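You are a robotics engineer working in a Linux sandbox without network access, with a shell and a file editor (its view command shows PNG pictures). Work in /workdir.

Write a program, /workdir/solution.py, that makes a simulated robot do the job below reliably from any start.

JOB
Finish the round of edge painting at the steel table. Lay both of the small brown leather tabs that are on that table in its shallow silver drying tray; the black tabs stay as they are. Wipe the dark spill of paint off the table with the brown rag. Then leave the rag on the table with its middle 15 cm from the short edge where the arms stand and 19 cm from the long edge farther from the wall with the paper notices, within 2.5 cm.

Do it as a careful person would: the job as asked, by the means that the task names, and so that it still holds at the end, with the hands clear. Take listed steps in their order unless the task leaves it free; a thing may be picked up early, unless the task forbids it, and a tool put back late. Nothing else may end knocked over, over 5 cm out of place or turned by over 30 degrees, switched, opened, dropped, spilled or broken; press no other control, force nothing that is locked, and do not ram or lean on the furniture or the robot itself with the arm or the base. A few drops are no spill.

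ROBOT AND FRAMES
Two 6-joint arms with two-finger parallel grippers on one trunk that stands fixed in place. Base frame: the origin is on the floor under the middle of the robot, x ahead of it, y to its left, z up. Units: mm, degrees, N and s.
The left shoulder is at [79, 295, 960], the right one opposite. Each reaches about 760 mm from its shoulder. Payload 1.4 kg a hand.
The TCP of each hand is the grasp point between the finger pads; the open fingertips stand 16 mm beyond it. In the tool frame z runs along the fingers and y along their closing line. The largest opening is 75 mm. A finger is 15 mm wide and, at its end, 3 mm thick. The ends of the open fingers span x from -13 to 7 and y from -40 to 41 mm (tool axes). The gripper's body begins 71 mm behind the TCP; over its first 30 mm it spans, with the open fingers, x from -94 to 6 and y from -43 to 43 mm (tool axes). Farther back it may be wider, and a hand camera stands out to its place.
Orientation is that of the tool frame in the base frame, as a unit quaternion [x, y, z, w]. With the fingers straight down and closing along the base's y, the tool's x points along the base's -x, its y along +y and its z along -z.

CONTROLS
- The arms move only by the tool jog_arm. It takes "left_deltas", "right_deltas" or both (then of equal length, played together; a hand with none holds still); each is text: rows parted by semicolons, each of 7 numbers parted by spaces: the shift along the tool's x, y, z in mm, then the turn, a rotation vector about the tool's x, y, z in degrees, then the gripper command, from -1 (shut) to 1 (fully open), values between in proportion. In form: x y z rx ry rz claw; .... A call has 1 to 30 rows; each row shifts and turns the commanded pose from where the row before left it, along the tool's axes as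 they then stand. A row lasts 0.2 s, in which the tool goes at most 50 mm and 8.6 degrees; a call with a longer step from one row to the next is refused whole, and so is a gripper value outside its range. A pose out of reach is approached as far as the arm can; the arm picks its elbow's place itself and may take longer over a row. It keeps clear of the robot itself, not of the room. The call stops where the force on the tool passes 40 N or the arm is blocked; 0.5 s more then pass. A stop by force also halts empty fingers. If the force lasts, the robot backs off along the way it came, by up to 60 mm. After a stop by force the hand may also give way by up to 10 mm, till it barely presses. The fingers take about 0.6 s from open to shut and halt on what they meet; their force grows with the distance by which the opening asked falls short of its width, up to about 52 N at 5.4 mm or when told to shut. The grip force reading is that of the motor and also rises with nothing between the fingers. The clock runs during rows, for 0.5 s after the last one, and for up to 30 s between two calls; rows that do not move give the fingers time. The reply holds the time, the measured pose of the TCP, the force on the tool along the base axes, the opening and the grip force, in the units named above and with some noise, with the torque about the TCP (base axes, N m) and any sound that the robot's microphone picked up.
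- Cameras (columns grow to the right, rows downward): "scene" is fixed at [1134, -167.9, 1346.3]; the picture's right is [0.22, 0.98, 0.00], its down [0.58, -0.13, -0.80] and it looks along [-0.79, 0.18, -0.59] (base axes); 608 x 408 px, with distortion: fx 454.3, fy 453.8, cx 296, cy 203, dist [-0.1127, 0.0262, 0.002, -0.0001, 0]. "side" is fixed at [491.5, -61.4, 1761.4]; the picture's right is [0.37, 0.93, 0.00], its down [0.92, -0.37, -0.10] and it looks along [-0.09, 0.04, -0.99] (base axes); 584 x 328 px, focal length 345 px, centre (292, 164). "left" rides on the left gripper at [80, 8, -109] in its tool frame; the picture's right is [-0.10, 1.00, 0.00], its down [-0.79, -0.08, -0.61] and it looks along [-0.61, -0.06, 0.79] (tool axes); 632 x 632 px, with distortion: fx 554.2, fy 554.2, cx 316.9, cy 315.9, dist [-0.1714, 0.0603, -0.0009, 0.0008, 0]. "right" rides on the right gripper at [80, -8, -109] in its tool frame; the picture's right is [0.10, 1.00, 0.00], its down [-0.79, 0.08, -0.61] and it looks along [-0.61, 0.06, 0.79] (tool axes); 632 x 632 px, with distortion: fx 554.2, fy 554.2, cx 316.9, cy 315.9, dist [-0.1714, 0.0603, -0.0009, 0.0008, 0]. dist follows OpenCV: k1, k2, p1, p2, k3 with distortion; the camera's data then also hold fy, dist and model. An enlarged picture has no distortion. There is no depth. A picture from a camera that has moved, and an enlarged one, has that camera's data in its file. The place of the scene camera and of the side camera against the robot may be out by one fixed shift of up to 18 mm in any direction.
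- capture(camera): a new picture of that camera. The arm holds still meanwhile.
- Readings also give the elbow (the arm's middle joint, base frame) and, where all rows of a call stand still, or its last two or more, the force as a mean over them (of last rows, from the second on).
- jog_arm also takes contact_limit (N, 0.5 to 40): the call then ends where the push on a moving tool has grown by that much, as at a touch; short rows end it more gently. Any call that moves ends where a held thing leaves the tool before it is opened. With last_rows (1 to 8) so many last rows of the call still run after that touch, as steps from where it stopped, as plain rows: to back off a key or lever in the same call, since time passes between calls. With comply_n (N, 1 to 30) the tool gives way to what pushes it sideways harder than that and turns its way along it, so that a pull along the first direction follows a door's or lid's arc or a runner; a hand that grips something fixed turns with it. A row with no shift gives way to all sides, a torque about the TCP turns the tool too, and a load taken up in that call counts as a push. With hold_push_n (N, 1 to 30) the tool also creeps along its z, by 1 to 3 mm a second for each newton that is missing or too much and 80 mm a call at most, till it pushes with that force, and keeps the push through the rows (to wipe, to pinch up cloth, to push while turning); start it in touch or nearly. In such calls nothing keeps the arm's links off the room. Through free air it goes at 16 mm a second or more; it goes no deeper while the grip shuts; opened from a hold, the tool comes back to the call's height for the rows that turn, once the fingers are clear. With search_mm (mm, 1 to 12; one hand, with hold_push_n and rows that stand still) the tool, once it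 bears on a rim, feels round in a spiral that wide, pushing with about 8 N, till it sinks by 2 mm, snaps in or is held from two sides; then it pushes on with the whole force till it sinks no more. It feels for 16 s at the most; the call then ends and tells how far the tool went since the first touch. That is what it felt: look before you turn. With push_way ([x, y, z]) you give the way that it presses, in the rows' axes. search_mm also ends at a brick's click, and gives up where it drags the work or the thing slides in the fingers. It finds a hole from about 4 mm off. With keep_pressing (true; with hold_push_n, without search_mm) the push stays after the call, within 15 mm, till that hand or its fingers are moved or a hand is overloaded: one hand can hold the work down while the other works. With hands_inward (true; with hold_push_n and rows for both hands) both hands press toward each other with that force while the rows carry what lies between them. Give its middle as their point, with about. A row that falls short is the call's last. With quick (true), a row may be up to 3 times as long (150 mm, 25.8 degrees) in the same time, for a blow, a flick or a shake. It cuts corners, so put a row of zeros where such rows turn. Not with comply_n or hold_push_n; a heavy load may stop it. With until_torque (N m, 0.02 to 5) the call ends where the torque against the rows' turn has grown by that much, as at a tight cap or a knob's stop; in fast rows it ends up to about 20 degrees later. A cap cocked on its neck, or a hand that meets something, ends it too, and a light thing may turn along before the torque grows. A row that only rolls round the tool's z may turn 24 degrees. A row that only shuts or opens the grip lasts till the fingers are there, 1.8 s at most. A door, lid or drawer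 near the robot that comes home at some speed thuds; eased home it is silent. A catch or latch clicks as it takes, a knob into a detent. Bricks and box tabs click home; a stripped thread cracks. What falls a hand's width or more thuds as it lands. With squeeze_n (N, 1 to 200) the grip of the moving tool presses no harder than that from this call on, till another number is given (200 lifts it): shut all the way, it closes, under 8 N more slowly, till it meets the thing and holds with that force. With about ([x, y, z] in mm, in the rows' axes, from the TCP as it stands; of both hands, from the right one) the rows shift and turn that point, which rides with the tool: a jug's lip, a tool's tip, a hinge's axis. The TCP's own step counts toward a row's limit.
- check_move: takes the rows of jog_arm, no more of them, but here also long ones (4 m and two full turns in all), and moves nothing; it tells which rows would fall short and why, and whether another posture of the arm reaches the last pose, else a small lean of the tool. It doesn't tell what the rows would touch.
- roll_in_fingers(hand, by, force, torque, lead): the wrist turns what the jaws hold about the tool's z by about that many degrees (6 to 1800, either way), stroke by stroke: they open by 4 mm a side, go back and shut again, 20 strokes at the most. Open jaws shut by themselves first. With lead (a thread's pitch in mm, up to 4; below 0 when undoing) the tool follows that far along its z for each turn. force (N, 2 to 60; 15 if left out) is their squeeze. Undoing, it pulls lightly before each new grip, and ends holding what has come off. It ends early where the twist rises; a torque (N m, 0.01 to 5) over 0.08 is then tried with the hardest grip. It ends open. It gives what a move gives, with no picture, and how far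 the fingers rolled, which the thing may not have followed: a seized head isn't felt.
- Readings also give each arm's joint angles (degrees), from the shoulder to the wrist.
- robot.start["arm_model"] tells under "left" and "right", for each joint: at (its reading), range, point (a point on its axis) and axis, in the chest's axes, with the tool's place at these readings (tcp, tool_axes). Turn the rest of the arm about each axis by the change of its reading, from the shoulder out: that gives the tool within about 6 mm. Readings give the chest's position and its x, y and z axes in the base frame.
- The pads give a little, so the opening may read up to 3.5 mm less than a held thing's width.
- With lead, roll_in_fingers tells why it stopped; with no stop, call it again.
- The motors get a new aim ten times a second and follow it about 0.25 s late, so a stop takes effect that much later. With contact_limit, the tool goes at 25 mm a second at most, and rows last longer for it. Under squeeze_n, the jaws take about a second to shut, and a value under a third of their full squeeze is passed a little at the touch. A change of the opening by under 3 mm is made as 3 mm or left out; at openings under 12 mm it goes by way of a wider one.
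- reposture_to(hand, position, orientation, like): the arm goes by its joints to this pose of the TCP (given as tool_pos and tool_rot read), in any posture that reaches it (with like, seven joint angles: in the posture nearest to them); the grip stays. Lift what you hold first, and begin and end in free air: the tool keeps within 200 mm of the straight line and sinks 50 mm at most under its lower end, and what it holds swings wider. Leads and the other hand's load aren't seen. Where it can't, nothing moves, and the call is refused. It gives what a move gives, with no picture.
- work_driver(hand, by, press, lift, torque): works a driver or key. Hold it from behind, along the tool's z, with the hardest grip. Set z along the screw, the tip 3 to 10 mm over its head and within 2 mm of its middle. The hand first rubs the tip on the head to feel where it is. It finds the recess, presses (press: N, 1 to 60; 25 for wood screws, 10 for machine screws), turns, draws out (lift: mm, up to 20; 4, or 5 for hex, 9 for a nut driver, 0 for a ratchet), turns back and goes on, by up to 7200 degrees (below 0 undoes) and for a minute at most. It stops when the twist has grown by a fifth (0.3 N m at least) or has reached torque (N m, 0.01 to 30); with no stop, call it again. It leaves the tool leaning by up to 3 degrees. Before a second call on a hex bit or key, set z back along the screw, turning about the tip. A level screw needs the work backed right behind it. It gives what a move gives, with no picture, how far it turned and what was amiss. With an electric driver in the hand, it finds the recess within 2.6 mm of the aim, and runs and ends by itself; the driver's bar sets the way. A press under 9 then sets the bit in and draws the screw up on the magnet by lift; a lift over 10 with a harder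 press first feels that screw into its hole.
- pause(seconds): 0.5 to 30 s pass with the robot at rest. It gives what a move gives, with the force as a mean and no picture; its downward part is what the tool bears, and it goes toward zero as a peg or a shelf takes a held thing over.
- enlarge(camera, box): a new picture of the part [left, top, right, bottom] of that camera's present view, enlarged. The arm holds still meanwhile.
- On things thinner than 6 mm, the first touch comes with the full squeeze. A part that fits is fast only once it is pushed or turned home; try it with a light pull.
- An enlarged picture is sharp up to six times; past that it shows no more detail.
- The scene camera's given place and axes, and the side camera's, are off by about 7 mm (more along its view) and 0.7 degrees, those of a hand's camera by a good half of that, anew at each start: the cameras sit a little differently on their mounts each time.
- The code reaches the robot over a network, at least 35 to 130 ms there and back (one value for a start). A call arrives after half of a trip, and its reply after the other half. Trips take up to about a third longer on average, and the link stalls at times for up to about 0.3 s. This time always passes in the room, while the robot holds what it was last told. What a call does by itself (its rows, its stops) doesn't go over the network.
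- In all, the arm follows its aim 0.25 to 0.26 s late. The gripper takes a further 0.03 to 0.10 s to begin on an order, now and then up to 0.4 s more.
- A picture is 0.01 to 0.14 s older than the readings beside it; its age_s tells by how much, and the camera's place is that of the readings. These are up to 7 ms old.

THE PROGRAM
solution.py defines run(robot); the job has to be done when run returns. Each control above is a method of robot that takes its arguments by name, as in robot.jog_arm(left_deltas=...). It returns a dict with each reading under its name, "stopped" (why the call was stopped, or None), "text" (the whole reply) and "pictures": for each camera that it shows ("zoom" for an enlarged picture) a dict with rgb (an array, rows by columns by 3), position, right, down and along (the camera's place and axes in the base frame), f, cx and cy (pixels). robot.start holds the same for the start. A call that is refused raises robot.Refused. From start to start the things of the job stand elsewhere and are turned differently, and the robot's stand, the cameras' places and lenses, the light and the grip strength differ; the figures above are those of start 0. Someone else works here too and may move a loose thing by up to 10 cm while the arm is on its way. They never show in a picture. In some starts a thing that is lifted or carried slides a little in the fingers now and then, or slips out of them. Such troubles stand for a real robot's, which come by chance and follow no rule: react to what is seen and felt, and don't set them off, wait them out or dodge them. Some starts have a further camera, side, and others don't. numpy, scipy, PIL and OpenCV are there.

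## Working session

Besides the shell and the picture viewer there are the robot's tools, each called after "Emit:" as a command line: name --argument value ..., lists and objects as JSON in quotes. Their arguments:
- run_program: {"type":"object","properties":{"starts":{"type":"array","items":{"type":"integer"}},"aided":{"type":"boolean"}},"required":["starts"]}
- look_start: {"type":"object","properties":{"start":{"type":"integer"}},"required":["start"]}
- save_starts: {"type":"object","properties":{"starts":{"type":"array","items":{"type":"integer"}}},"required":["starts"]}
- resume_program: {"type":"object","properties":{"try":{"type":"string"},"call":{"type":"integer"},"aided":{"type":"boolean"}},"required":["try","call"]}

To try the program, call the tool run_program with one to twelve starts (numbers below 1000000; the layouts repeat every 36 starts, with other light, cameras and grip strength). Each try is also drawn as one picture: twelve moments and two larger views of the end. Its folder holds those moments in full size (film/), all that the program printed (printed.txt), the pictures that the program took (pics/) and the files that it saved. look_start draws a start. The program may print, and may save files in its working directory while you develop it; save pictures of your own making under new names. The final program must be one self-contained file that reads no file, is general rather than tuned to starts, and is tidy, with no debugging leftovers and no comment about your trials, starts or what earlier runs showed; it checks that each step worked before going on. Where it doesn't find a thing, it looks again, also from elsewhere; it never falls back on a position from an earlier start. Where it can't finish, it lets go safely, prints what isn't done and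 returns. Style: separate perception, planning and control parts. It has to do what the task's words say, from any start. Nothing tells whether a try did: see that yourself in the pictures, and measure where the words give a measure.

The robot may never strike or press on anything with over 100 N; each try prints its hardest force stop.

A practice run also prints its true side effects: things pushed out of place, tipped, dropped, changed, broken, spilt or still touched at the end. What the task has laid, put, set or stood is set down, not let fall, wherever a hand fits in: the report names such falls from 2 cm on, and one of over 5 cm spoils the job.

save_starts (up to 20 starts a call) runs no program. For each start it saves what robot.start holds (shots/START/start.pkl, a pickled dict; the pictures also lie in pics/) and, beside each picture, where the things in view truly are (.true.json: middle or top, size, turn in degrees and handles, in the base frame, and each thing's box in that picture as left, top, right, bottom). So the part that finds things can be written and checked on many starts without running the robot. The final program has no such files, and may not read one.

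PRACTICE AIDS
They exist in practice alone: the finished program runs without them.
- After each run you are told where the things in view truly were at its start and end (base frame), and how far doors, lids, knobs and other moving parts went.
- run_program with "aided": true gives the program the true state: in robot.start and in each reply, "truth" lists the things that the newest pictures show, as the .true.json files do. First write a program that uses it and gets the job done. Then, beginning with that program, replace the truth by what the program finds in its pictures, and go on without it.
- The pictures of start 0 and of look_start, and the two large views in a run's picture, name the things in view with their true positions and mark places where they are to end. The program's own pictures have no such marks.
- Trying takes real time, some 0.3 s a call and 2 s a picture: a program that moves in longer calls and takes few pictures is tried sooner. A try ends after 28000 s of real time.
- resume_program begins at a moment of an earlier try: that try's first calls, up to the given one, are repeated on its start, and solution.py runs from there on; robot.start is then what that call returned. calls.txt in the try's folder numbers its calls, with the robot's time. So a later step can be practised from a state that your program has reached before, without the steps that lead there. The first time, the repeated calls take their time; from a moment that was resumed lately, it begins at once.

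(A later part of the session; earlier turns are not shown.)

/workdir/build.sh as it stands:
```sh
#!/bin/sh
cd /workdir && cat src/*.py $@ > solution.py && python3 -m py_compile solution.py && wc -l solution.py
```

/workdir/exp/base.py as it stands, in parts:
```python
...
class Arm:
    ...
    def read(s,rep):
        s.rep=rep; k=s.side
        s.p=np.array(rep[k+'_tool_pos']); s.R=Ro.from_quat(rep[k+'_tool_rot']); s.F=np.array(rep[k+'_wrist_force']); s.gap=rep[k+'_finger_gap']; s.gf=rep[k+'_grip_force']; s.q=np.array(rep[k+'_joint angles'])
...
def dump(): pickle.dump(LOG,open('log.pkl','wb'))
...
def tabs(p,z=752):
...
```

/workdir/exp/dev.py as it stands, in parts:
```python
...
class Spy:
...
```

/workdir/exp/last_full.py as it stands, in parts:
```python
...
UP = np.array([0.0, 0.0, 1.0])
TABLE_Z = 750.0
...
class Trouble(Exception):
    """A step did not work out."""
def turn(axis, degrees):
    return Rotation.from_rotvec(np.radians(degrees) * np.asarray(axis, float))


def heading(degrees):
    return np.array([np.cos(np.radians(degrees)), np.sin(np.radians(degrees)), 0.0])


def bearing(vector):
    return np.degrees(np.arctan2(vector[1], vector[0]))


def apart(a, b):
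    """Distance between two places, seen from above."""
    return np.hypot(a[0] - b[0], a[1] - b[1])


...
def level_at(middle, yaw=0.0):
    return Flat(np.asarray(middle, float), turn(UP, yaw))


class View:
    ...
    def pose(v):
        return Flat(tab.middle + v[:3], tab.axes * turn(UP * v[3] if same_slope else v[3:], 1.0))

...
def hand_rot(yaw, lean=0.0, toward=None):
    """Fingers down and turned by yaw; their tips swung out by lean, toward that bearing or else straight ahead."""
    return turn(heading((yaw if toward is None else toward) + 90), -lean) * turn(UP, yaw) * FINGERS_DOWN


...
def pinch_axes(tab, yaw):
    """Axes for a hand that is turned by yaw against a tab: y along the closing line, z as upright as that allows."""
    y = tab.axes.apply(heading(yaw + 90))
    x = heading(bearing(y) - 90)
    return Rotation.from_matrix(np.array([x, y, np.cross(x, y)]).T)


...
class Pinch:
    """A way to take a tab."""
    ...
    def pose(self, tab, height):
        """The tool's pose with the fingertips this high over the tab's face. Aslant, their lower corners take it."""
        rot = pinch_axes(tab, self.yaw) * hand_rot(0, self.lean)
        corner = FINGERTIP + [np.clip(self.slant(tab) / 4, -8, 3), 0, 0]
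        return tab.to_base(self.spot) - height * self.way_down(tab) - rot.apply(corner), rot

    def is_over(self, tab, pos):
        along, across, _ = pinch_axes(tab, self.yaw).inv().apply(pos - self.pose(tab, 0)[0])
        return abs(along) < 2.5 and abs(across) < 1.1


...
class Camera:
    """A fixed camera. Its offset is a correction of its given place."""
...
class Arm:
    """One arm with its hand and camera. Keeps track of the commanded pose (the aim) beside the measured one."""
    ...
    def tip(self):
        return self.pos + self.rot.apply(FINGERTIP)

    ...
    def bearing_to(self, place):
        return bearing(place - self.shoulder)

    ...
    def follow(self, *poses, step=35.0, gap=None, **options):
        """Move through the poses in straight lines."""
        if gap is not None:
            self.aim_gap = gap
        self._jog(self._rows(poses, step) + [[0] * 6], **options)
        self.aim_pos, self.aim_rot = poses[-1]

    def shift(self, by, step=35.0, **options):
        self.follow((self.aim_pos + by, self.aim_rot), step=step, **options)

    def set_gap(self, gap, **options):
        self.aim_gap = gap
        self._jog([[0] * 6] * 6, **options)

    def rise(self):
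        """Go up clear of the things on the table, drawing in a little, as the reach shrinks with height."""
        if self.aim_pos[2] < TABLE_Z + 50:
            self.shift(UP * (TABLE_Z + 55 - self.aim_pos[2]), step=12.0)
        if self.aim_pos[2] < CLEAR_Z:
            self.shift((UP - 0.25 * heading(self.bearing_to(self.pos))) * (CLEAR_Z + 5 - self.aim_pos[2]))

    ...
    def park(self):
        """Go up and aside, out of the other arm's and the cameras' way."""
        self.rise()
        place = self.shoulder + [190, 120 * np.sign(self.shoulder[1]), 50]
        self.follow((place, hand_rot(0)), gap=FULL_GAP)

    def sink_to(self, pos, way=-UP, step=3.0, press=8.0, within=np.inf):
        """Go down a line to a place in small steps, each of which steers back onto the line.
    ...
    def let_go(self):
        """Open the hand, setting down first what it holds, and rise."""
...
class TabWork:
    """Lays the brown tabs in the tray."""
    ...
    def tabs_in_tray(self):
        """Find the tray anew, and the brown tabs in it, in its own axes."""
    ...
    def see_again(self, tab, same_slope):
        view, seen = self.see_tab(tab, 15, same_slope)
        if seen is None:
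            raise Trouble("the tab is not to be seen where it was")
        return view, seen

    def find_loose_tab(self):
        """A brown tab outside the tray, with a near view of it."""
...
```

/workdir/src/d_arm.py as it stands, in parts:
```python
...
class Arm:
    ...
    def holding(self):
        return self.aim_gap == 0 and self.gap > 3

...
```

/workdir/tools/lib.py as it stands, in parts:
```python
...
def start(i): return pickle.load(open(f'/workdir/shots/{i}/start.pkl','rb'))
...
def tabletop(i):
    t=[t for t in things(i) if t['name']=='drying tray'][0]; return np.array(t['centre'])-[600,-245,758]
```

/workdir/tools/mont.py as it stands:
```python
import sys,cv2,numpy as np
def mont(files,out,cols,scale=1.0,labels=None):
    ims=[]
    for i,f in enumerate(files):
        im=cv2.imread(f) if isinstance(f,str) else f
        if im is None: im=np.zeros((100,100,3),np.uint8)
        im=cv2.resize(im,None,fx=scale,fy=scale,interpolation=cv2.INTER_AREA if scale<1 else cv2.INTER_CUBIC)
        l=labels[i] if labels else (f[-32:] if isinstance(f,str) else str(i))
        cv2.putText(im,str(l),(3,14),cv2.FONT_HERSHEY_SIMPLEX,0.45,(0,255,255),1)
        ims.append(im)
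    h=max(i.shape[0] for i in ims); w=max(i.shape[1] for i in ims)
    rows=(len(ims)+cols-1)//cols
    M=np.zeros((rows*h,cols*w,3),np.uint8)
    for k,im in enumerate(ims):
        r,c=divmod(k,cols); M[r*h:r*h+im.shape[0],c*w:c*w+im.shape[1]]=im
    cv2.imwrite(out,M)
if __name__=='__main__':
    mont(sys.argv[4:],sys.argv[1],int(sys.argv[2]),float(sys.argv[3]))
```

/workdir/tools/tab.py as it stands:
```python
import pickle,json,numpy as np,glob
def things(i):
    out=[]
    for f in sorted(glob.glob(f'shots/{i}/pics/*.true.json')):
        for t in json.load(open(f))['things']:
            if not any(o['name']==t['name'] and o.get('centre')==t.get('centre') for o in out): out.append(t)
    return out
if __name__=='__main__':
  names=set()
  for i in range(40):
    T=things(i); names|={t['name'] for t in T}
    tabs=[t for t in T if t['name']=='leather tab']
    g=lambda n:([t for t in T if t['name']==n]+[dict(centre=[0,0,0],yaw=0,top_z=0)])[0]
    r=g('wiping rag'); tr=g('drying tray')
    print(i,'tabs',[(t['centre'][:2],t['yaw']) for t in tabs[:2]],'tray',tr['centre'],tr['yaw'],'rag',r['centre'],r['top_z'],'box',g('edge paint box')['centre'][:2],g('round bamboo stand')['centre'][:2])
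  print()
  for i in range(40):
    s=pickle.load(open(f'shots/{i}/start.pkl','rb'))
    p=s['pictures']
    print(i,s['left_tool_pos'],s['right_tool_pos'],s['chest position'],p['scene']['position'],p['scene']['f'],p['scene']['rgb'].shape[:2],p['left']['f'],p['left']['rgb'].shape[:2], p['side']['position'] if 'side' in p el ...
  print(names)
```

View /workdir/view/a.png

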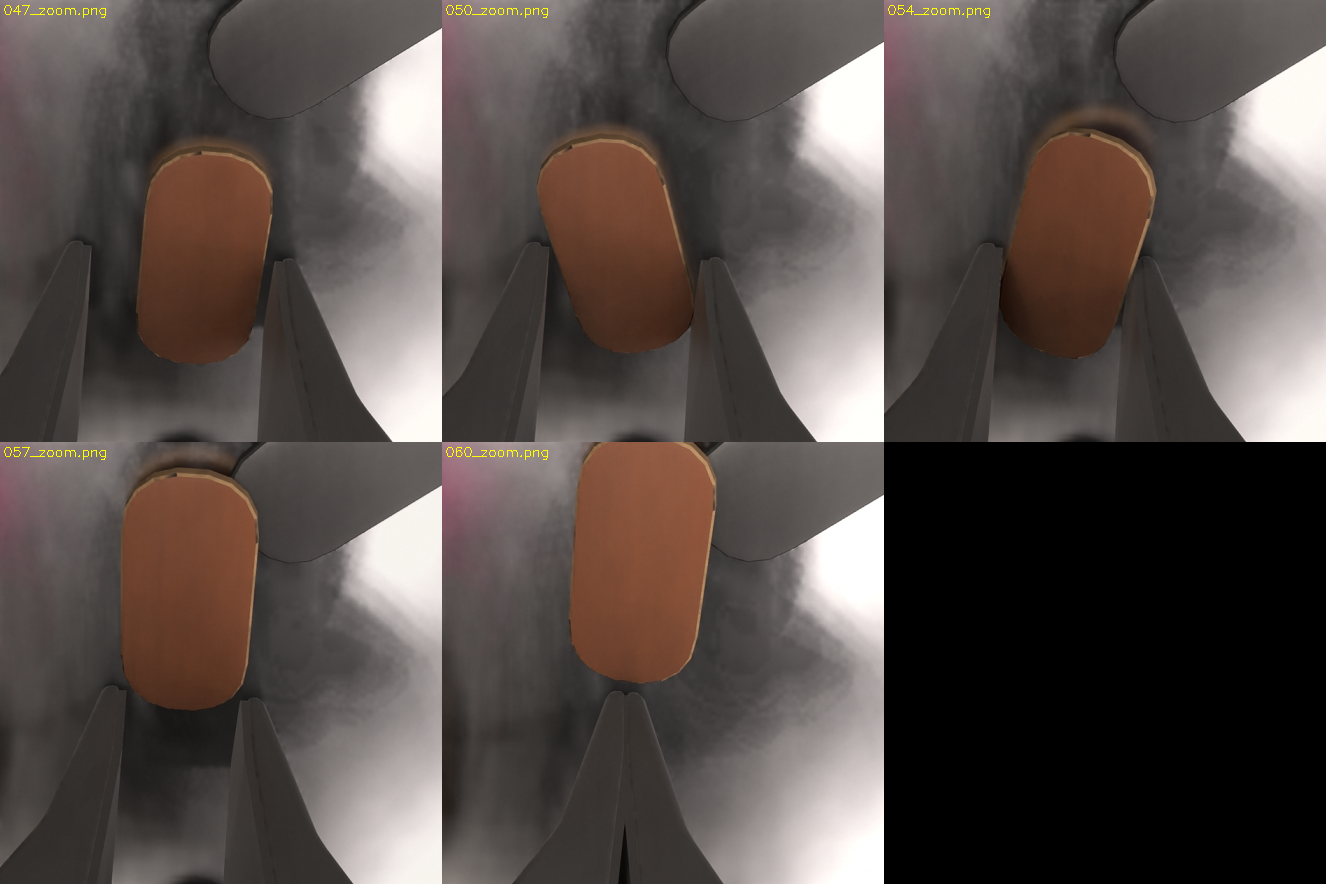

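```bash
cd /workdir && cat > exp/e_pop.py <<'E'
def run(robot):
    r=Spy(robot)
    arm=Arm(r,'right')
    def snap(tag):
        rep=r.capture(camera='right'); 
        print(tag,arm.tip,arm.gap,[ (t['centre'],t['yaw'],t['tilt']) for t in rep.get('truth',[]) if t['name']=='leather tab'][:1])
    arm.aim_gap=23.5
    snap('start')
    for k in range(3):
        arm.shift(4*UP,step=2); print(k,arm.tip)
    arm.set_gap(0,squeeze_n=3); snap('closed'); r.enlarge(camera='right',box=[230,150,430,350])
    arm.set_gap(0); snap('closed'); r.enlarge(camera='right',box=[230,150,430,350])
    arm.shift(30*UP,step=6); snap('up'); r.enlarge(camera='right',box=[230,150,430,350])
    for s in (5,8,12,20,30,50):
        arm.set_gap(0,squeeze_n=s); snap(s); 
    r.enlarge(camera='right',box=[230,150,430,350])
E
./build.sh exp/dev.py exp/e_pop.py
```

```text
1173 solution.py
```

Emit:
resume_program --try "017_start7" --call 38 --aided true

```text
start 7: the program ran to its end; ended at 56 s after 26 calls; force stops 0; side effects: brown tab is still touched; picture: runs/020_start7/film.png
truly, at the start (base frame, mm): leather tab middle [372.0, -35.0, 751.0], turned 171.0 degrees; drying tray middle [600.0, -195.0, 758.0], turned 0.0 degrees; leather tab middle [422.0, 35.0, 751.0], turned -90.0 degrees; wiping rag middle [436.0, 193.0, 760.0], its own corners [[357.0, 237.0, 759.0], [362.0, 141.0, 762.0], [510.0, 120.0, 757.0], [502.0, 213.0, 760.0]], 39% lying open; steel table top [930.0, 130.0, 750.0], turned -90.0 degrees; pink box roller middle [358.0, -174.0, 794.0], turned to 0.0 degrees (shut 0.0, open 360.0); leather tab middle [347.0, 64.0, 751.0], turned -66.0 degrees; leather tab middle [499.0, 126.0, 751.0], turned -45.0 degrees; leather tab middle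 [324.0, 57.0, 751.0], turned -88.0 degrees; leather tab middle [439.0, 77.0, 751.0], turned -40.0 degrees; leather tab middle [370.0, 53.0, 751.0], turned -68.0 degrees; edge paint box middle [360.0, -144.0, 788.0], turned -95.0 degrees; leather tab middle [447.0, 64.0, 753.0], turned -79.0 degrees; leather tab middle [470.0, 75.0, 752.0], turned 75.0 degrees; leather tab middle [482.0, 80.0, 754.0], turned 33.0 degrees; leather tab middle [519.0, 92.0, 758.0], turned 1.0 degrees
truly, at the end (base frame, mm): leather tab middle [361.0, -41.0, 774.0], turned 170.0 degrees; drying tray middle [600.0, -195.0, 758.0], turned 0.0 degrees; leather tab middle [422.0, 35.0, 751.0], turned -90.0 degrees; wiping rag middle [436.0, 193.0, 760.0], its own corners [[357.0, 237.0, 759.0], [362.0, 141.0, 762.0], [510.0, 120.0, 757.0], [502.0, 213.0, 760.0]], 39% lying open; steel table top [930.0, 130.0, 750.0], turned -90.0 degrees; leather tab middle [340.0, -18.0, 751.0], turned -58.0 degrees; leather tab middle [419.0, -46.0, 754.0], turned -45.0 degrees; leather tab middle [423.0, -32.0, 753.0], turned -13.0 degrees; pink paint box flap middle [364.0, -102.0, 807.0], turned to -0.0 degrees (shut 0.0, open 115.0); leather tab middle [425.0, -68.0, 755.0], turned -63.0 degrees; leather tab middle [430.0, -40.0, 751.0], turned 13.0 degrees; leather tab middle [432.0, -26.0, 759.0], turned 2.0 degrees; leather tab middle [434.0, -56.0, 752.0], turned 20.0 degrees; leather tab middle [427.0, -8.0, 751.0], turned 51.0 degrees; leather tab middle [426.0, -2.0, 754.0], turned 37.0 degrees; leather tab middle [441.0, -45.0, 756.0], turned 31.0 degrees
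truly, parts that move: pink box roller turns from 0 (shut) to 360 (open) degrees: 0 at the start, 0 to 0 on the way, 0 at the end; pink paint box flap turns from 0 (shut) to 115 (open) degrees: -0 at the start, -0 to -0 on the way, -0 at the end
start [374.8 -35.3 750.9] 23.3 [([372.0, -35.0, 751.0], 171.0, 0)]
0 [374.8 -35.4 751. ]
1 [374.7 -35.2 751.2]
2 [374.9 -35.5 751.4]
closed [373.9 -36.5 751.3] 15.2 [([365.0, -38.0, 754.0], 170.0, 9)]
closed [373.9 -36.5 751.3] 15.2 [([365.0, -38.0, 754.0], 170.0, 9)]
up [369.  -40.7 769.5] 15.2 [([360.0, -41.0, 772.0], 170.0, 11)]
5 [369.3 -40.6 769.7] 15.2 [([361.0, -41.0, 772.0], 170.0, 11)]
8 [369.4 -40.5 769.8] 15.2 [([361.0, -41.0, 772.0], 170.0, 11)]
12 [369.8 -39.8 770.5] 15.0 [([361.0, -41.0, 773.0], 170.0, 11)]
20 [369.9 -39.7 770.6] 14.6 [([361.0, -41.0, 773.0], 170.0, 11)]
30 [370.1 -39.3 771.8] 14.6 [([361.0, -41.0, 774.0], 170.0, 10)]
50 [370.3 -39.8 771.8] 14.3 [([361.0, -41.0, 774.0], 170.0, 10)]
```

```bash
cd /workdir && cat > exp/e_grip.py <<'E'
import itertools
def run(robot):
    r=Spy(robot)
    arm=Arm(r,'right'); left=Arm(r,'left'); left.park()
    w=TabWork(arm,[Camera(r,'scene')])
    w.tabs_in_tray()
    view,tab=w.find_loose_tab()
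    home=w.tray.middle*[1,1,0]+[385-600,-42+245,750]
    def truth():
        rep=r.capture(camera='right')
        ts=[t for t in rep.get('truth',[]) if t['name']=='leather tab']
        t=min(ts,key=lambda t:np.linalg.norm(np.array(t['centre'])-ref[0])) if ts else None
        return np.array([*t['centre'],t['yaw'],t['tilt']])
    def brown():
        rep=r.capture(camera='right')
        ts=[t for t in rep.get('truth',[]) if t['name']=='leather tab']
        t=ts[IDX[0]]
        return np.array([*t['centre'],t['yaw'],t['tilt']])
    rng=np.random.default_rng(int(abs(robot.start['right_tool_pos'][0])*10))
    combos=[(sl,sq,un) for sl in (0,3,-3) for sq,un in ((2,12),(5,12),(12,-4),(5,6))]
    order=[combos[k] for k in rng.permutation(len(combos))]*2
    order=[(0,5,12)]+order
    for n,(sl,sq,un) in enumerate(order):
      try:
        yaw=min((0,180),key=lambda y:abs((bearing(tab.axes.apply(heading(y)))-arm.bearing_to(tab.middle)+180)%360-180))
        p=Pinch(yaw,heading(yaw)[:2]*sl,25.0,16.0,0,0)
        arm.follow(p.pose(tab,45 if n==0 else 28),gap=p.gap,step=12)
        _,tab=w.see_again(tab,False)
        for h in (12,9,7,5):
            arm.sink_to(p.pose(tab,h)[0],-UP,step=4.0,press=12.0,within=0.7)
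            _,tab=w.see_again(tab,True)
            if p.is_over(tab,arm.pos): break
        arm.sink_to(p.pose(tab,-5.5)[0],-UP)
        z0=arm.tip[2]
        err=pinch_axes(tab,p.yaw).inv().apply(arm.pos-p.pose(tab,0)[0])
        ref=[tab.middle]; a=truth(); ref=[a[:3]]
        if un>0:
            arm.shift(un*UP,step=2.0); z1=arm.tip[2]
            arm.set_gap(0,squeeze_n=sq)
        else:
            arm.shift(un*UP,step=1.0,gap=0,squeeze_n=sq); z1=arm.tip[2]
        arm.set_gap(0)
        g=arm.gap; b=truth()
        d=turn(UP,-bearing(arm.rot.apply([-1,0,0]))).apply(b[:3]-a[:3])
        res=f"slide {sl:2d} sq {sq:2d} un {un:2d} err {err[:2]} rise {z1-z0:.1f} gap {g} moved {d} turn {(b[3]-a[3]+90)%180-90:.0f} tilt {b[4]}"
        print(res,end=' ')
        if not arm.holding: raise Trouble('miss')
        arm.shift(UP*(TABLE_Z+25-arm.tip[2]+arm.pos[2]-arm.aim_pos[2]),step=8)
        rot=hand_rot(arm.bearing_to(home)+rng.uniform(-40,40))
        arm.follow((home+[0,0,36],rot),step=12)
        print('held',arm.gap,end=' ')
        arm.shift(-UP*(arm.aim_pos[2]-arm.pos[2]+14),step=4.0)
        arm.sink_to(arm.pos+UP*(TABLE_Z-6-arm.tip[2]),step=4.0)
        ref=[arm.tip]; a=truth(); ref=[a[:3]]
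        arm.set_gap(arm.gap+9); b=truth()
        print('release',b[:3]-a[:3],a[4])
        tab=level_at([*arm.tip[:2],754],bearing(arm.rot.apply([-1,0,0])))
        arm.shift(UP*45,step=12)
        _,tab=w.see_again(tab,False)
      except Trouble as e:
        print('TROUBLE',e)
        try:
            arm.let_go(); w.likely_place=home; view,tab=w.find_loose_tab()
            if apart(tab.middle,home)>45: print('gone',tab.middle-home); break
        except Trouble as e: print(e); break
    arm.rise()
E
./build.sh exp/dev.py exp/e_grip.py
```

```text
1223 solution.py
```

Emit:
run_program --starts '[0,1]' --aided true

```text
start 0: the program ran to its end; ended at 973 s after 970 calls; force stops 0; side effects: none; picture: runs/021_start0/film.png
truly, at the start (base frame, mm): leather tab middle [392.0, -85.0, 751.0], turned -90.0 degrees; drying tray middle [600.0, -245.0, 758.0], turned 0.0 degrees; leather tab middle [410.0, -10.0, 751.0], turned 156.0 degrees; wiping rag middle [436.0, 143.0, 760.0], its own corners [[357.0, 187.0, 759.0], [362.0, 91.0, 762.0], [510.0, 70.0, 757.0], [502.0, 163.0, 760.0]], 39% lying open; pink paint box flap middle [364.0, -152.0, 807.0], turned to -0.0 degrees (shut 0.0, open 115.0); edge paint box middle [360.0, -194.0, 788.0], turned -95.0 degrees; pink box roller middle [358.0, -224.0, 794.0], turned to 0.0 degrees (shut 0.0, open 360.0); leather tab middle [340.0, -68.0, 751.0], turned -58.0 degrees; leather tab middle [324.0, 7.0, 751.0], turned -88.0 degrees; leather tab middle [347.0, 14.0, 751.0], turned -66.0 degrees; round bamboo stand middle [374.0, -199.0, 759.0], turned -90.0 degrees; leather tab middle [370.0, 3.0, 751.0], turned -68.0 degrees; leather tab middle [419.0, -96.0, 754.0], turned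 -45.0 degrees; leather tab middle [425.0, -118.0, 755.0], turned -63.0 degrees; leather tab middle [423.0, -82.0, 753.0], turned -13.0 degrees; leather tab middle [432.0, -76.0, 759.0], turned 2.0 degrees
truly, at the end (base frame, mm): leather tab middle [392.0, -85.0, 751.0], turned -90.0 degrees; drying tray middle [600.0, -245.0, 758.0], turned 0.0 degrees; leather tab middle [400.0, -43.0, 751.0], turned -129.0 degrees; wiping rag middle [436.0, 143.0, 760.0], its own corners [[357.0, 187.0, 759.0], [362.0, 91.0, 762.0], [510.0, 70.0, 757.0], [502.0, 163.0, 760.0]], 39% lying open; leather tab middle [432.0, -76.0, 759.0], turned 2.0 degrees; leather tab middle [427.0, -53.0, 754.0], turned 39.0 degrees; leather tab middle [429.0, -78.0, 755.0], turned -7.0 degrees; leather tab middle [427.0, -58.0, 751.0], turned 51.0 degrees; leather tab middle [423.0, -82.0, 753.0], turned -13.0 degrees; leather tab middle [419.0, -96.0, 754.0], turned -45.0 degrees; leather tab middle [442.0, -45.0, 757.0], turned 57.0 degrees; leather tab middle [340.0, -68.0, 751.0], turned -58.0 degrees; pink paint box flap middle [364.0, -152.0, 807.0], turned to -0.0 degrees (shut 0.0, open 115.0); leather tab middle [443.0, -75.0, 756.0], turned 56.0 degrees; leather tab middle [430.0, -90.0, 751.0], turned 13.0 degrees; leather tab middle [443.0, -99.0, 759.0], turned -43.0 degrees
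truly, parts that move: pink paint box flap turns from 0 (shut) to 115 (open) degrees: -0 at the start, -0 to -0 on the way, -0 at the end; pink box roller turns from 0 (shut) to 360 (open) degrees: 0 at the start, 0 to 0 on the way, 0 at the end
14.8 moved [0.6 1.3 2. ] turn 0 tilt 11.0 held 14.8 release [ 0.  0. -2.] 10.0
slide  3 sq 12 un -4 err [0.  0.4] rise -0.4 gap 14.8 moved [0. 0. 1.] turn 0 tilt 1.0 held 14.8 release [-1.  0. -1.] 2.0
slide  0 sq  2 un 12 err [ 0.2 -0.1] rise 0.9 gap 15.1 moved [-2.2 -0.4  1. ] turn 0 tilt 1.0 held 15.1 release [0. 0. 0.] 1.0
slide -3 sq 12 un -4 err [-0.5  0. ] rise -0.3 gap 15.1 moved [0.7 1.9 0. ] turn 0 tilt 1.0 held 14.8 release [0. 0. 0.] 1.0
slide -3 sq  5 un 12 err [0.5 0.3] rise 0.7 gap 15.1 moved [0.2 1.4 0. ] turn 0 tilt 1.0 held 15.1 release [0. 0. 0.] 1.0
slide  3 sq  2 un 12 err [-0.1 -0.2] rise 0.8 gap 15.4 moved [0.3 1.4 1. ] turn 0 tilt 5.0 held 15.4 release [ 0.  0. -1.] 5.0
slide  0 sq  5 un  6 err [-1.1 -0. ] rise 0.4 gap 14.8 moved [-0.5  2.8  2. ] turn 0 tilt 18.0 held 14.8 release [ 0. -2. -2.] 18.0
slide -3 sq  5 un  6 err [ 0.6 -0.2] rise 0.4 gap 15.1 moved [0.2 1.4 1. ] turn 0 tilt 0.0 held 15.1 release [ 0.  0. -1.] 0.0
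slide -3 sq  2 un 12 err [-0.3 -0.2] rise 0.8 gap 15.4 moved [0.5 0.9 2. ] turn 0 tilt 8.0 held 15.4 release [ 0.  0. -2.] 7.0
slide  3 sq  5 un 12 err [-1.3 -0.7] rise 1.8 gap 15.1 moved [ 1.7 -1.4  4. ] turn 0 tilt 4.0 held 15.1 release [-1.  0. -3.] 3.0
slide  3 sq  5 un  6 err [ 0.5 -0. ] rise 0.3 gap 15.1 moved [-0.9  0.4  2. ] turn 0 tilt 8.0 held 15.1 release [ 1.  0. -2.] 9.0
slide  0 sq 12 un -4 err [-0.1  0.2] rise -0.1 gap 14.8 moved [-0.7  1.9  0. ] turn 0 tilt 0.0 held 14.8 release [0. 0. 0.] 1.0
slide  0 sq  5 un 12 err [0.2 0.4] rise 1.0 gap 15.1 moved [0.9 0.4 2. ] turn 0 tilt 7.0 held 15.1 release [ 0.  0. -2.] 6.0
slide  3 sq 12 un -4 err [ 0.4 -0. ] rise -0.2 gap 15.1 moved [0. 0. 0.] turn 0 tilt 0.0 held 15.1 release [-1. -1.  0.] 1.0
slide  0 sq  2 un 12 err [ 0.7 -0.2] rise 0.8 gap 15.4 moved [-0.7 -0.7  1. ] turn -1 tilt 2.0 held 15.4 release [-1. -1. -1.] 3.0
slide -3 sq 12 un -4 err [-1.2  0.5] rise -0.4 gap 14.8 moved [-0.3 -1.4  0. ] turn 0 tilt 0.0 held 14.8 release [ 0.  0. -1.] 2.0
slide -3 sq  5 un 12 err [-0.  0.] rise 1.2 gap 14.8 moved [0.7 0.7 3. ] turn 0 tilt 13.0 held 14.8 release [ 1.  0. -3.] 13.0
slide  3 sq  2 un 12 err [1.3 0.1] rise 0.8 gap 15.4 moved [-0.9  2.1  1. ] turn 1 tilt 0.0 held 15.4 release [-2. -1. -1.] 0.0
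slide  0 sq  5 un  6 err [-0.1 -0.1] rise 0.4 gap 15.1 moved [-2.5 -1.7  2. ] turn -1 tilt 4.0 held 15.1 release [ 0.  0. -2.] 4.0
slide -3 sq  5 un  6 err [-0.1 -0.2] rise 0.6 gap 15.1 moved [0. 0. 1.] turn -1 tilt 2.0 held 15.1 release [ 0.  0. -1.] 3.0

start 1: the program ran to its end; ended at 986 s after 997 calls; force stops 0; side effects: none; picture: runs/021_start1/film.png
truly, at the start (base frame, mm): leather tab middle [373.0, -80.0, 751.0], turned -57.0 degrees; drying tray middle [600.0, -245.0, 758.0], turned 0.0 degrees; leather tab middle [422.0, -15.0, 751.0], turned -90.0 degrees; wiping rag middle [436.0, 143.0, 760.0], its own corners [[357.0, 187.0, 759.0], [362.0, 91.0, 762.0], [510.0, 70.0, 757.0], [502.0, 163.0, 760.0]], 39% lying open; steel table top [930.0, 80.0, 750.0], turned -90.0 degrees; pink paint box flap middle [364.0, -152.0, 807.0], turned to -0.0 degrees (shut 0.0, open 115.0); edge paint box middle [360.0, -194.0, 788.0], turned -95.0 degrees; leather tab middle [340.0, -68.0, 751.0], turned -58.0 degrees; pink box roller middle [358.0, -224.0, 794.0], turned to 0.0 degrees (shut 0.0, open 360.0); leather tab middle [324.0, 7.0, 751.0], turned -88.0 degrees; leather tab middle [347.0, 14.0, 751.0], turned -66.0 degrees; leather tab middle [370.0, 3.0, 751.0], turned -68.0 degrees; round bamboo stand middle [374.0, -199.0, 759.0], turned -90.0 degrees; leather tab middle [419.0, -96.0, 754.0], turned -45.0 degrees; leather tab middle [423.0, -82.0, 753.0], turned -13.0 degrees; leather tab middle [432.0, -76.0, 759.0], turned 2.0 degrees
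truly, at the end (base frame, mm): leather tab middle [373.0, -80.0, 751.0], turned -57.0 degrees; drying tray middle [600.0, -245.0, 758.0], turned 0.0 degrees; leather tab middle [393.0, -46.0, 751.0], turned -169.0 degrees; wiping rag middle [436.0, 143.0, 760.0], its own corners [[357.0, 187.0, 759.0], [362.0, 91.0, 762.0], [510.0, 70.0, 757.0], [502.0, 163.0, 760.0]], 39% lying open; steel table top [930.0, 80.0, 750.0], turned -90.0 degrees; leather tab middle [340.0, -68.0, 751.0], turned -58.0 degrees; pink paint box flap middle [364.0, -152.0, 807.0], turned to -0.0 degrees (shut 0.0, open 115.0); leather tab middle [426.0, -52.0, 754.0], turned 37.0 degrees; leather tab middle [432.0, -76.0, 759.0], turned 2.0 degrees; leather tab middle [429.0, -78.0, 755.0], turned -7.0 degrees; leather tab middle [423.0, -82.0, 753.0], turned -13.0 degrees; leather tab middle [427.0, -58.0, 751.0], turned 51.0 degrees; leather tab middle [419.0, -96.0, 754.0], turned -45.0 degrees; leather tab middle [370.0, 3.0, 751.0], turned -68.0 degrees; leather tab middle [441.0, -45.0, 757.0], turned 54.0 degrees; leather tab middle [443.0, -75.0, 756.0], turned 56.0 degrees
truly, parts that move: pink paint box flap turns from 0 (shut) to 115 (open) degrees: -0 at the start, -0 to -0 on the way, -0 at the end; pink box roller turns from 0 (shut) to 360 (open) degrees: 0 at the start, 0 to 0 on the way, 0 at the end
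 0.] 0.0
slide  0 sq  5 un 12 err [1.1 0.2] rise 0.7 gap 15.0 moved [-1.4 -0.2  2. ] turn 0 tilt 1.0 TROUBLE the right arm was stopped in row 4 (right hand): the held thing left the tool; the commanded pose is now the measured one
slide  0 sq 12 un -4 err [0.1 0.1] rise -0.2 gap 14.7 moved [ 1.2 -2.6  1. ] turn 0 tilt 0.0 held 14.7 release [-1.  0. -1.] 1.0
slide -3 sq  5 un 12 err [ 0.3 -0.1] rise 0.7 gap 15.0 moved [0. 0. 0.] turn 0 tilt 1.0 held 15.0 release [0. 0. 0.] 1.0
slide  0 sq  5 un  6 err [1.1 0. ] rise 0.3 gap 15.0 moved [-0.3 -1.   2. ] turn 0 tilt 1.0 held 15.0 release [-1.  0. -2.] 2.0
slide  3 sq 12 un -4 err [0.4 0.2] rise 0.0 gap 14.7 moved [ 0.5 -1.3  1. ] turn 1 tilt 3.0 held 14.7 release [ 0. -1. -1.] 3.0
slide -3 sq 12 un -4 err [-1.4 -0.2] rise 0.1 gap 15.0 moved [0. 0. 1.] turn 0 tilt 1.0 held 13.4 TROUBLE the right arm was stopped in row 1 (right hand): the held thing left the tool; the commanded pose is now the measured one
slide -3 sq  5 un  6 err [-1.1  0.1] rise 0.3 gap 15.0 moved [ 0.9 -2.1  3. ] turn 0 tilt 12.0 held 15.0 release [ 0. -1. -3.] 12.0
slide  3 sq  5 un  6 err [0.6 0.1] rise 0.2 gap 15.4 moved [0. 0. 2.] turn 0 tilt 1.0 held 15.4 release [-1. -1. -2.] 2.0
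slide  3 sq  2 un 12 err [-0.2 -0. ] rise 0.6 gap 15.4 moved [ 2.2 -0.   1. ] turn 0 tilt 2.0 held 15.4 release [ 0. -1.  0.] 2.0
slide  0 sq  2 un 12 err [ 0.1 -0.1] rise 0.6 gap 15.0 moved [0.7 0.7 1. ] turn 0 tilt 5.0 held 15.4 release [-1. -1. -1.] 5.0
slide -3 sq  2 un 12 err [ 0. -0.] rise 0.6 gap 15.4 moved [0. 0. 0.] turn 0 tilt 0.0 held 15.4 release [-1. -1.  0.] 0.0
slide  3 sq  5 un 12 err [ 1.5 -1. ] rise 0.8 gap 14.7 moved [-1.4  1.7  4. ] turn 0 tilt 13.0 held 14.7 release [-1. -1. -3.] 13.0
slide  0 sq  5 un 12 err [0.  0.2] rise 0.8 gap 15.0 moved [-1.  -1.7  4. ] turn 0 tilt 15.0 held 15.0 release [-1. -1. -4.] 16.0
slide  0 sq 12 un -4 err [1.2 0.1] rise -0.1 gap 14.7 moved [-0.4 -0.9  1. ] turn 0 tilt 2.0 held 14.7 release [-1. -1. -1.] 1.0
slide -3 sq  5 un 12 err [-0.8  0.1] rise 0.7 gap 15.0 moved [1.4 0.  2. ] turn 0 tilt 8.0 held 15.0 release [ 0. -1. -2.] 7.0
slide  0 sq  5 un  6 err [-0.3  0. ] rise 0.3 gap 15.4 moved [0. 0. 2.] turn -1 tilt 3.0 held 15.4 release [ 0.  0. -2.] 3.0
slide  3 sq 12 un -4 err [-0.4  0.3] rise -0.1 gap 15.0 moved [0.3 1.4 0. ] turn 0 tilt 0.0 held 15.0 release [-1.  0.  0.] 0.0
slide -3 sq 12 un -4 err [-1.1  0.5] rise -0.2 gap 15.0 moved [ 0.4 -0.9  0. ] turn 0 tilt 0.0 held 15.0 release [ 0. -1.  0.] 1.0
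```

```bash
cd /workdir && head -8 runs/021_start0/printed.txt; echo; head -9 runs/021_start1/printed.txt
```

```text
slide  0 sq  5 un 12 err [0.5 1. ] rise 0.8 gap 15.1 moved [-1.4 -1.8  2. ] turn -1 tilt 1.0 held 15.1 release [ 0.  0. -2.] 1.0
slide -3 sq  2 un 12 err [-0.9  0.5] rise 0.8 gap 15.4 moved [ 0.7 -2.9  0. ] turn 0 tilt 1.0 held 15.4 release [0. 0. 0.] 0.0
slide  3 sq  5 un 12 err [-0.2 -0.1] rise 1.1 gap 15.1 moved [ 2.  -0.2  2. ] turn 0 tilt 2.0 held 15.1 release [ 0. -1. -2.] 2.0
slide  3 sq  5 un  6 err [1.  0.4] rise 0.5 gap 15.1 moved [0.5 0.9 2. ] turn -1 tilt 8.0 held 15.1 release [ 0.  0. -2.] 8.0
slide  0 sq 12 un -4 err [-1.  -0.4] rise -0.6 gap 15.1 moved [0.2 1.  1. ] turn -1 tilt 6.0 held 15.1 release [ 0. -1. -2.] 7.0
slide  0 sq  5 un 12 err [ 0.9 -0.4] rise 0.9 gap 14.8 moved [0.6 1.3 2. ] turn 0 tilt 11.0 held 14.8 release [ 0.  0. -2.] 10.0
slide  3 sq 12 un -4 err [0.  0.4] rise -0.4 gap 14.8 moved [0. 0. 1.] turn 0 tilt 1.0 held 14.8 release [-1.  0. -1.] 2.0
slide  0 sq  2 un 12 err [ 0.2 -0.1] rise 0.9 gap 15.1 moved [-2.2 -0.4  1. ] turn 0 tilt 1.0 held 15.1 release [0. 0. 0.] 1.0

slide  0 sq  5 un 12 err [ 0.8 -0.5] rise 0.7 gap 15.4 moved [-0.  1.  0.] turn 0 tilt 0.0 held 15.4 release [-1. -1.  0.] 1.0
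slide -3 sq  5 un  6 err [-1.3  0.2] rise 0.4 gap 15.0 moved [1.3 0.5 2. ] turn 0 tilt 12.0 held 15.0 release [-1. -1. -2.] 12.0
slide  3 sq  5 un  6 err [-0.7 -0. ] rise 0.5 gap 15.0 moved [-1.5 -2.8  0. ] turn 0 tilt 1.0 held 15.0 release [-1. -1.  0.] 1.0
slide  3 sq  2 un 12 err [-0.6 -0. ] rise 0.6 gap 15.4 moved [0. 0. 1.] turn -1 tilt 2.0 held 15.4 release [-1. -1.  0.] 1.0
slide  0 sq  2 un 12 err [0.6 0.3] rise 1.3 gap 15.4 moved [-1.1 -0.9  2. ] turn 1 tilt 9.0 held 15.4 release [ 0.  0. -2.] 10.0
slide -3 sq  2 un 12 err [-0.5  0.6] rise 0.7 gap 15.4 moved [0. 0. 0.] turn 0 tilt 0.0 held 15.4 TROUBLE the right arm was stopped in row 3 (right hand): the held thing left the tool; the commanded pose is now the measured one
slide  3 sq  5 un 12 err [-1.7 -0.6] rise 0.8 gap 15.0 moved [0. 0. 0.] turn 0 tilt 0.0 held 15.0 release [ 0. -1.  0.] 0.0
slide  0 sq  5 un 12 err [1.1 0.2] rise 0.7 gap 15.0 moved [-1.4 -0.2  2. ] turn 0 tilt 1.0 TROUBLE the right arm was stopped in row 4 (right hand): the held thing left the tool; the commanded pose is now the measured one
slide  0 sq 12 un -4 err [0.1 0.1] rise -0.2 gap 14.7 moved [ 1.2 -2.6  1. ] turn 0 tilt 0.0 held 14.7 release [-1.  0. -1.] 1.0
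```

```bash
cd /workdir && python3 - <<'E'
exec(open('tools/lib.py').read())
import itertools
# gather nominal black tabs from all starts
allb={}
for i in range(40):
    off=tabletop(i); T=things(i); tabs=[t for t in T if t['name']=='leather tab']
    for t in tabs[2:]:
        c=np.array(t['centre'])-off
        if c[0]<470 and -140<c[1]<50:
            key=None
            for k in allb:
                if np.linalg.norm(np.array(k)-c)<2.5: key=k
            if key is None: allb[tuple(c)]=(t['yaw'],t['tilt'],t['foot_top_z'])
for k,v in sorted(allb.items()): print(np.array(k),v)
pickle.dump(allb,open('view/blacks.pkl','wb'))
E
ls runs/017_start12/pics/*zoom.png | head -14 | tr '\n' ' '
```

```text
[324.   7. 751.] (-88.0, 0, [750.0, 752.0])
[340. -68. 751.] (-58.0, 0, [750.0, 752.0])
[347.  14. 751.] (-66.0, 0, [750.0, 752.0])
[370.   3. 751.] (-68.0, 0, [750.0, 752.0])
[419. -96. 754.] (-45.0, 5, [752.0, 757.0])
[423. -82. 753.] (-13.0, 3, [751.0, 754.0])
[ 425. -118.  755.] (-63.0, 5, [753.0, 757.0])
[426. -52. 754.] (37.0, 11, [750.0, 757.0])
[427. -58. 751.] (51.0, 0, [750.0, 752.0])
[429. -78. 755.] (-7.0, 11, [752.0, 759.0])
[432. -76. 759.] (2.0, 14, [756.0, 762.0])
[ 434. -106.  752.] (20.0, 5, [750.0, 755.0])
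[ 439. -123.  752.] (10.0, 6, [750.0, 755.0])
[439.  27. 751.] (-40.0, 0, [750.0, 752.0])
[441. -95. 756.] (31.0, 6, [753.0, 759.0])
[441. -44. 758.] (54.0, 10, [755.0, 761.0])
[443. -99. 759.] (-43.0, 13, [754.0, 764.0])
[443. -75. 756.] (56.0, 11, [751.0, 760.0])
[ 444. -136.  755.] (-35.0, 12, [751.0, 759.0])
[447.  14. 753.] (-79.0, 7, [750.0, 756.0])
[465.   2. 751.] (-96.0, 0, [750.0, 752.0])
[ 466. -123.  759.] (-11.0, 0, [758.0, 760.0])
[ 468. -135.  757.] (-88.0, 0, [756.0, 758.0])
runs/017_start12/pics/003_zoom.png runs/017_start12/pics/017_zoom.png runs/017_start12/pics/019_zoom.png runs/017_start12/pics/023_zoom.png runs/017_start12/pics/035_zoom.png runs/017_start12/pics/039_zoom.png runs/017_start12/pics/076_zoom.png runs/017_start12/pics/085_zoom.png runs/017_start12/pics/090_zoom.png runs/017_start12/pics/106_zoom.png runs/017_start12/pics/121_zoom.png runs/017_start12/pics/129_zoom.png runs/017_start12/pics/133_zoom.png runs/017_start12/pics/137_zoom.png 
```

```bash
cd /workdir/runs/017_start12/pics; python3 ../../../tools/mont.py /workdir/view/a.png 4 0.55 022_right.png 023_zoom.png 039_zoom.png 089_right.png 090_zoom.png 106_zoom.png 128_right.png 132_right.png
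```

```text
(no output)
```

View /workdir/view/a.png

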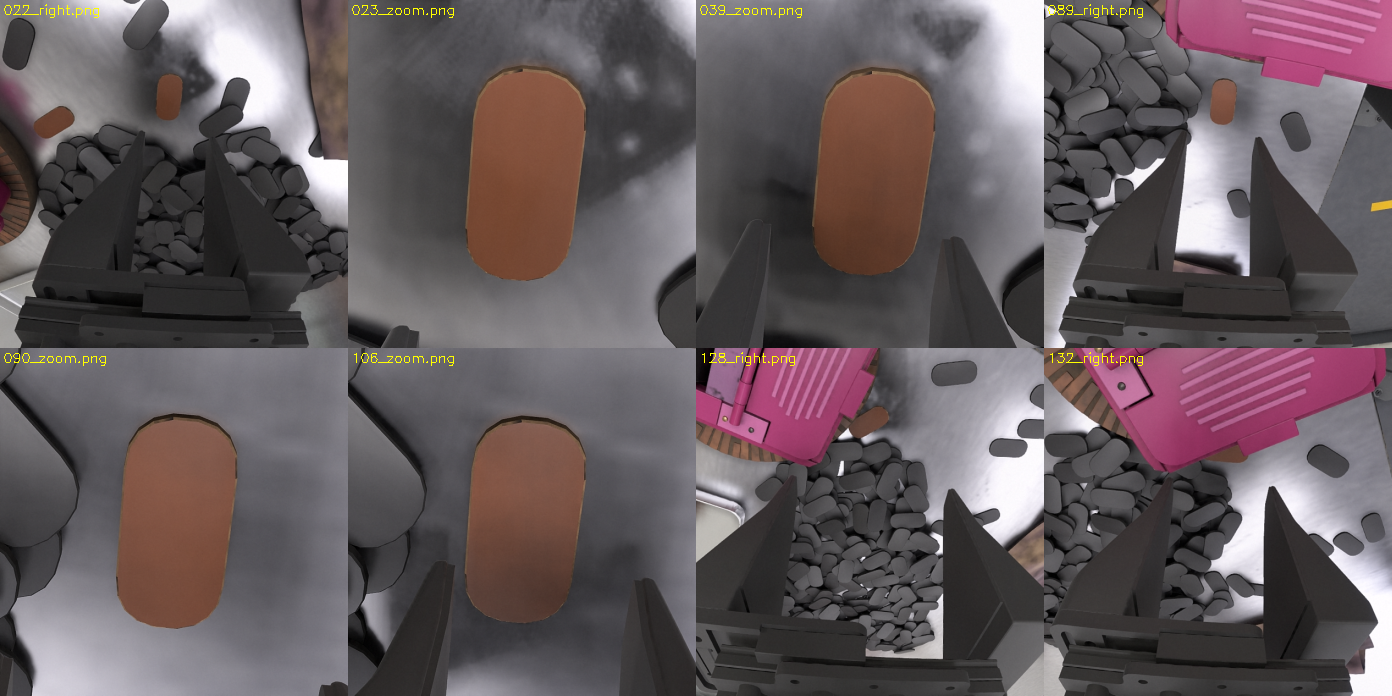

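```bash
cd /workdir/runs/017_start12/pics; ls | sed -n 1,60p | grep png | tr '\n' ' '; python3 ../../../tools/mont.py /workdir/view/a.png 3 0.7 008_right.png 076_zoom.png 121_zoom.png; ls ../film
```

```text
000_left.png 000_right.png 000_scene.png 000_side.png 002_scene.png 003_zoom.png 007_right.png 008_right.png 012_right.png 016_right.png 017_zoom.png 018_right.png 019_zoom.png 022_right.png 023_zoom.png 034_right.png 035_zoom.png 038_right.png 039_zoom.png 053_right.png 060_scene.png 075_scene.png 076_zoom.png 081_right.png 084_right.png 085_zoom.png 089_right.png 090_zoom.png 105_right.png 106_zoom.png 00_0s.png
01_21s.png
02_52s.png
03_73s.png
04_95s.png
05_122s.png
06_143s.png
07_175s.png
08_196s.png
09_233s.png
10_321s.png
11_328s.png
```

View /workdir/view/a.png

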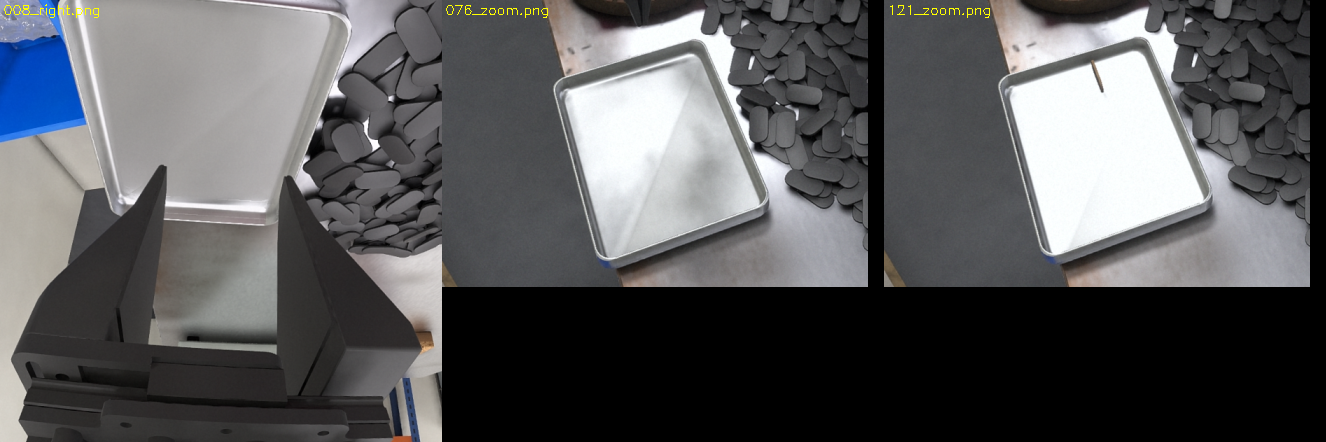

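```bash
cd /workdir; grep -h -A2 "STOP" runs/021_start1/trace.txt runs/015_start5/trace.txt | cut -c1-170 | grep -v TROUBLE; grep -n "thud\|NOTE" runs/02*/trace.txt runs/017*/trace.txt runs/015*/trace.txt| cut -c1-250 | head
```

```text
[269  267.5]    STOP stopped in row 3 (right hand): the held thing left the tool; the comma [386.1, -42.2, 769.1] []
[273  272.6] sink_to True right tip [386.3 -41.8 751.8] lag [ 0.2  0.  24.7] gap 0.0 lean 1
--
[348  350.4]    STOP stopped in row 4 (right hand): the held thing left the tool; the comma [385.1, -44.6, 787.0] []
[350  352.8] let_go None right tip [372.5 -54.  831. ] lag [-2.5 -1.6 -8. ] gap 0.0 lean 1
[352  354.4] travel True right tip [354.5 -71.3 926.1] lag [-1.3 -2.5 -5.8] gap 74.9 lean 1
--
[535  532.6]    STOP stopped in row 1 (right hand): the held thing left the tool; the comma [387.8, -46.0, 786.3] []
[537  534.9] let_go None right tip [376.5 -55.8 831.5] lag [-1.2 -2.1 -7.5] gap 0.0 lean 1
[539  536.5] travel True right tip [355.6 -68.  925.8] lag [-0.2  0.8 -6.1] gap 74.6 lean 1
--
[123  119.3]    STOP t: 119.3
left_tool_pos: [248.6, 422.4, 967.6]
left_tool_rot: [-0.002, 1.0, 0.004, -0.003]
--
[226  215.3]    STOP t: 215.3
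left_tool_pos: [248.7, 422.3, 967.5]
left_tool_rot: [-0.002, 1.0, 0.004, -0.002]
--
[275  261.7]    STOP t: 261.7
left_tool_pos: [248.6, 422.4, 967.5]
left_tool_rot: [-0.002, 1.0, 0.003, -0.002]
```

```bash
cd /workdir && python3 - <<'E'
s=open('exp/e_grip.py').read()
s=s.replace("combos=[(sl,sq,un) for sl in (0,3,-3) for sq,un in ((2,12),(5,12),(12,-4),(5,6))]","combos=[(0,sq,un) for sq,un in ((12,-4),(3,-100),(5,8),(7,0))]")
s=s.replace("order=[combos[k] for k in rng.permutation(len(combos))]*2","order=[combos[k] for _ in range(6) for k in rng.permutation(len(combos))]")
s=s.replace("order=[(0,5,12)]+order","")
s=s.replace("""        if un>0:""","""        if un==-100:
            arm.shift(10*UP,step=0.8,gap=0,squeeze_n=sq); z1=arm.tip[2]
        elif un>=0:""")
s=s.replace("""        arm.follow((home+[0,0,36],rot),step=12)
""","""        arm.follow((home+[0,0,52],arm.aim_rot),step=12)
        arm.follow((home+[0,100,52],hand_rot(0,24)),(home+[0,0,52],rot))
        ref=[arm.tip]; c=truth(); print('dz',round(c[2]-arm.tip[2]-(b[2]-z2),1),'tilt',c[4],end=' ')
""")
s=s.replace("g=arm.gap; b=truth()","g=arm.gap; b=truth(); z2=arm.tip[2]")
s=s.replace("print('TROUBLE',e)","arm.set_gap(0); print('TROUBLE',str(e)[26:70],arm.gap,arm.tip)")
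s=s.replace("""res=f"slide {sl:2d} sq {sq:2d} un {un:2d} err {err[:2]} rise {z1-z0:.1f} gap {g} moved {d} turn {(b[3]-a[3]+90)%180-90:.0f} tilt {b[4]}\"""","""res=f"sq {sq:2d} un {un:2d} rise {z2-z0:.1f} gap {g} moved {d[0]:.0f} {d[2]:.0f} tilt {b[4]:.0f}\"""")
s=s.replace("print('release',b[:3]-a[:3],a[4])","print()")
s=s.replace("    arm.rise()\n","    arm.rise()\n")
s=s.replace("def run(robot):","_P=open('res.txt','w')\ndef print(*a,**k):\n    import builtins; builtins.print(*a,**k,file=_P,flush=True)\ndef run(robot):")
open('exp/e_grip2.py','w').write(s)
a=open('src/d_arm.py').read()
a=a.replace("return self.aim_gap == 0 and self.gap > 3","return self.aim_gap == 0 and self.gap > 0.4")
open('src/d_arm.py','w').write(a)
E
./build.sh exp/dev.py exp/e_grip2.py
```

```text
1230 solution.py
```

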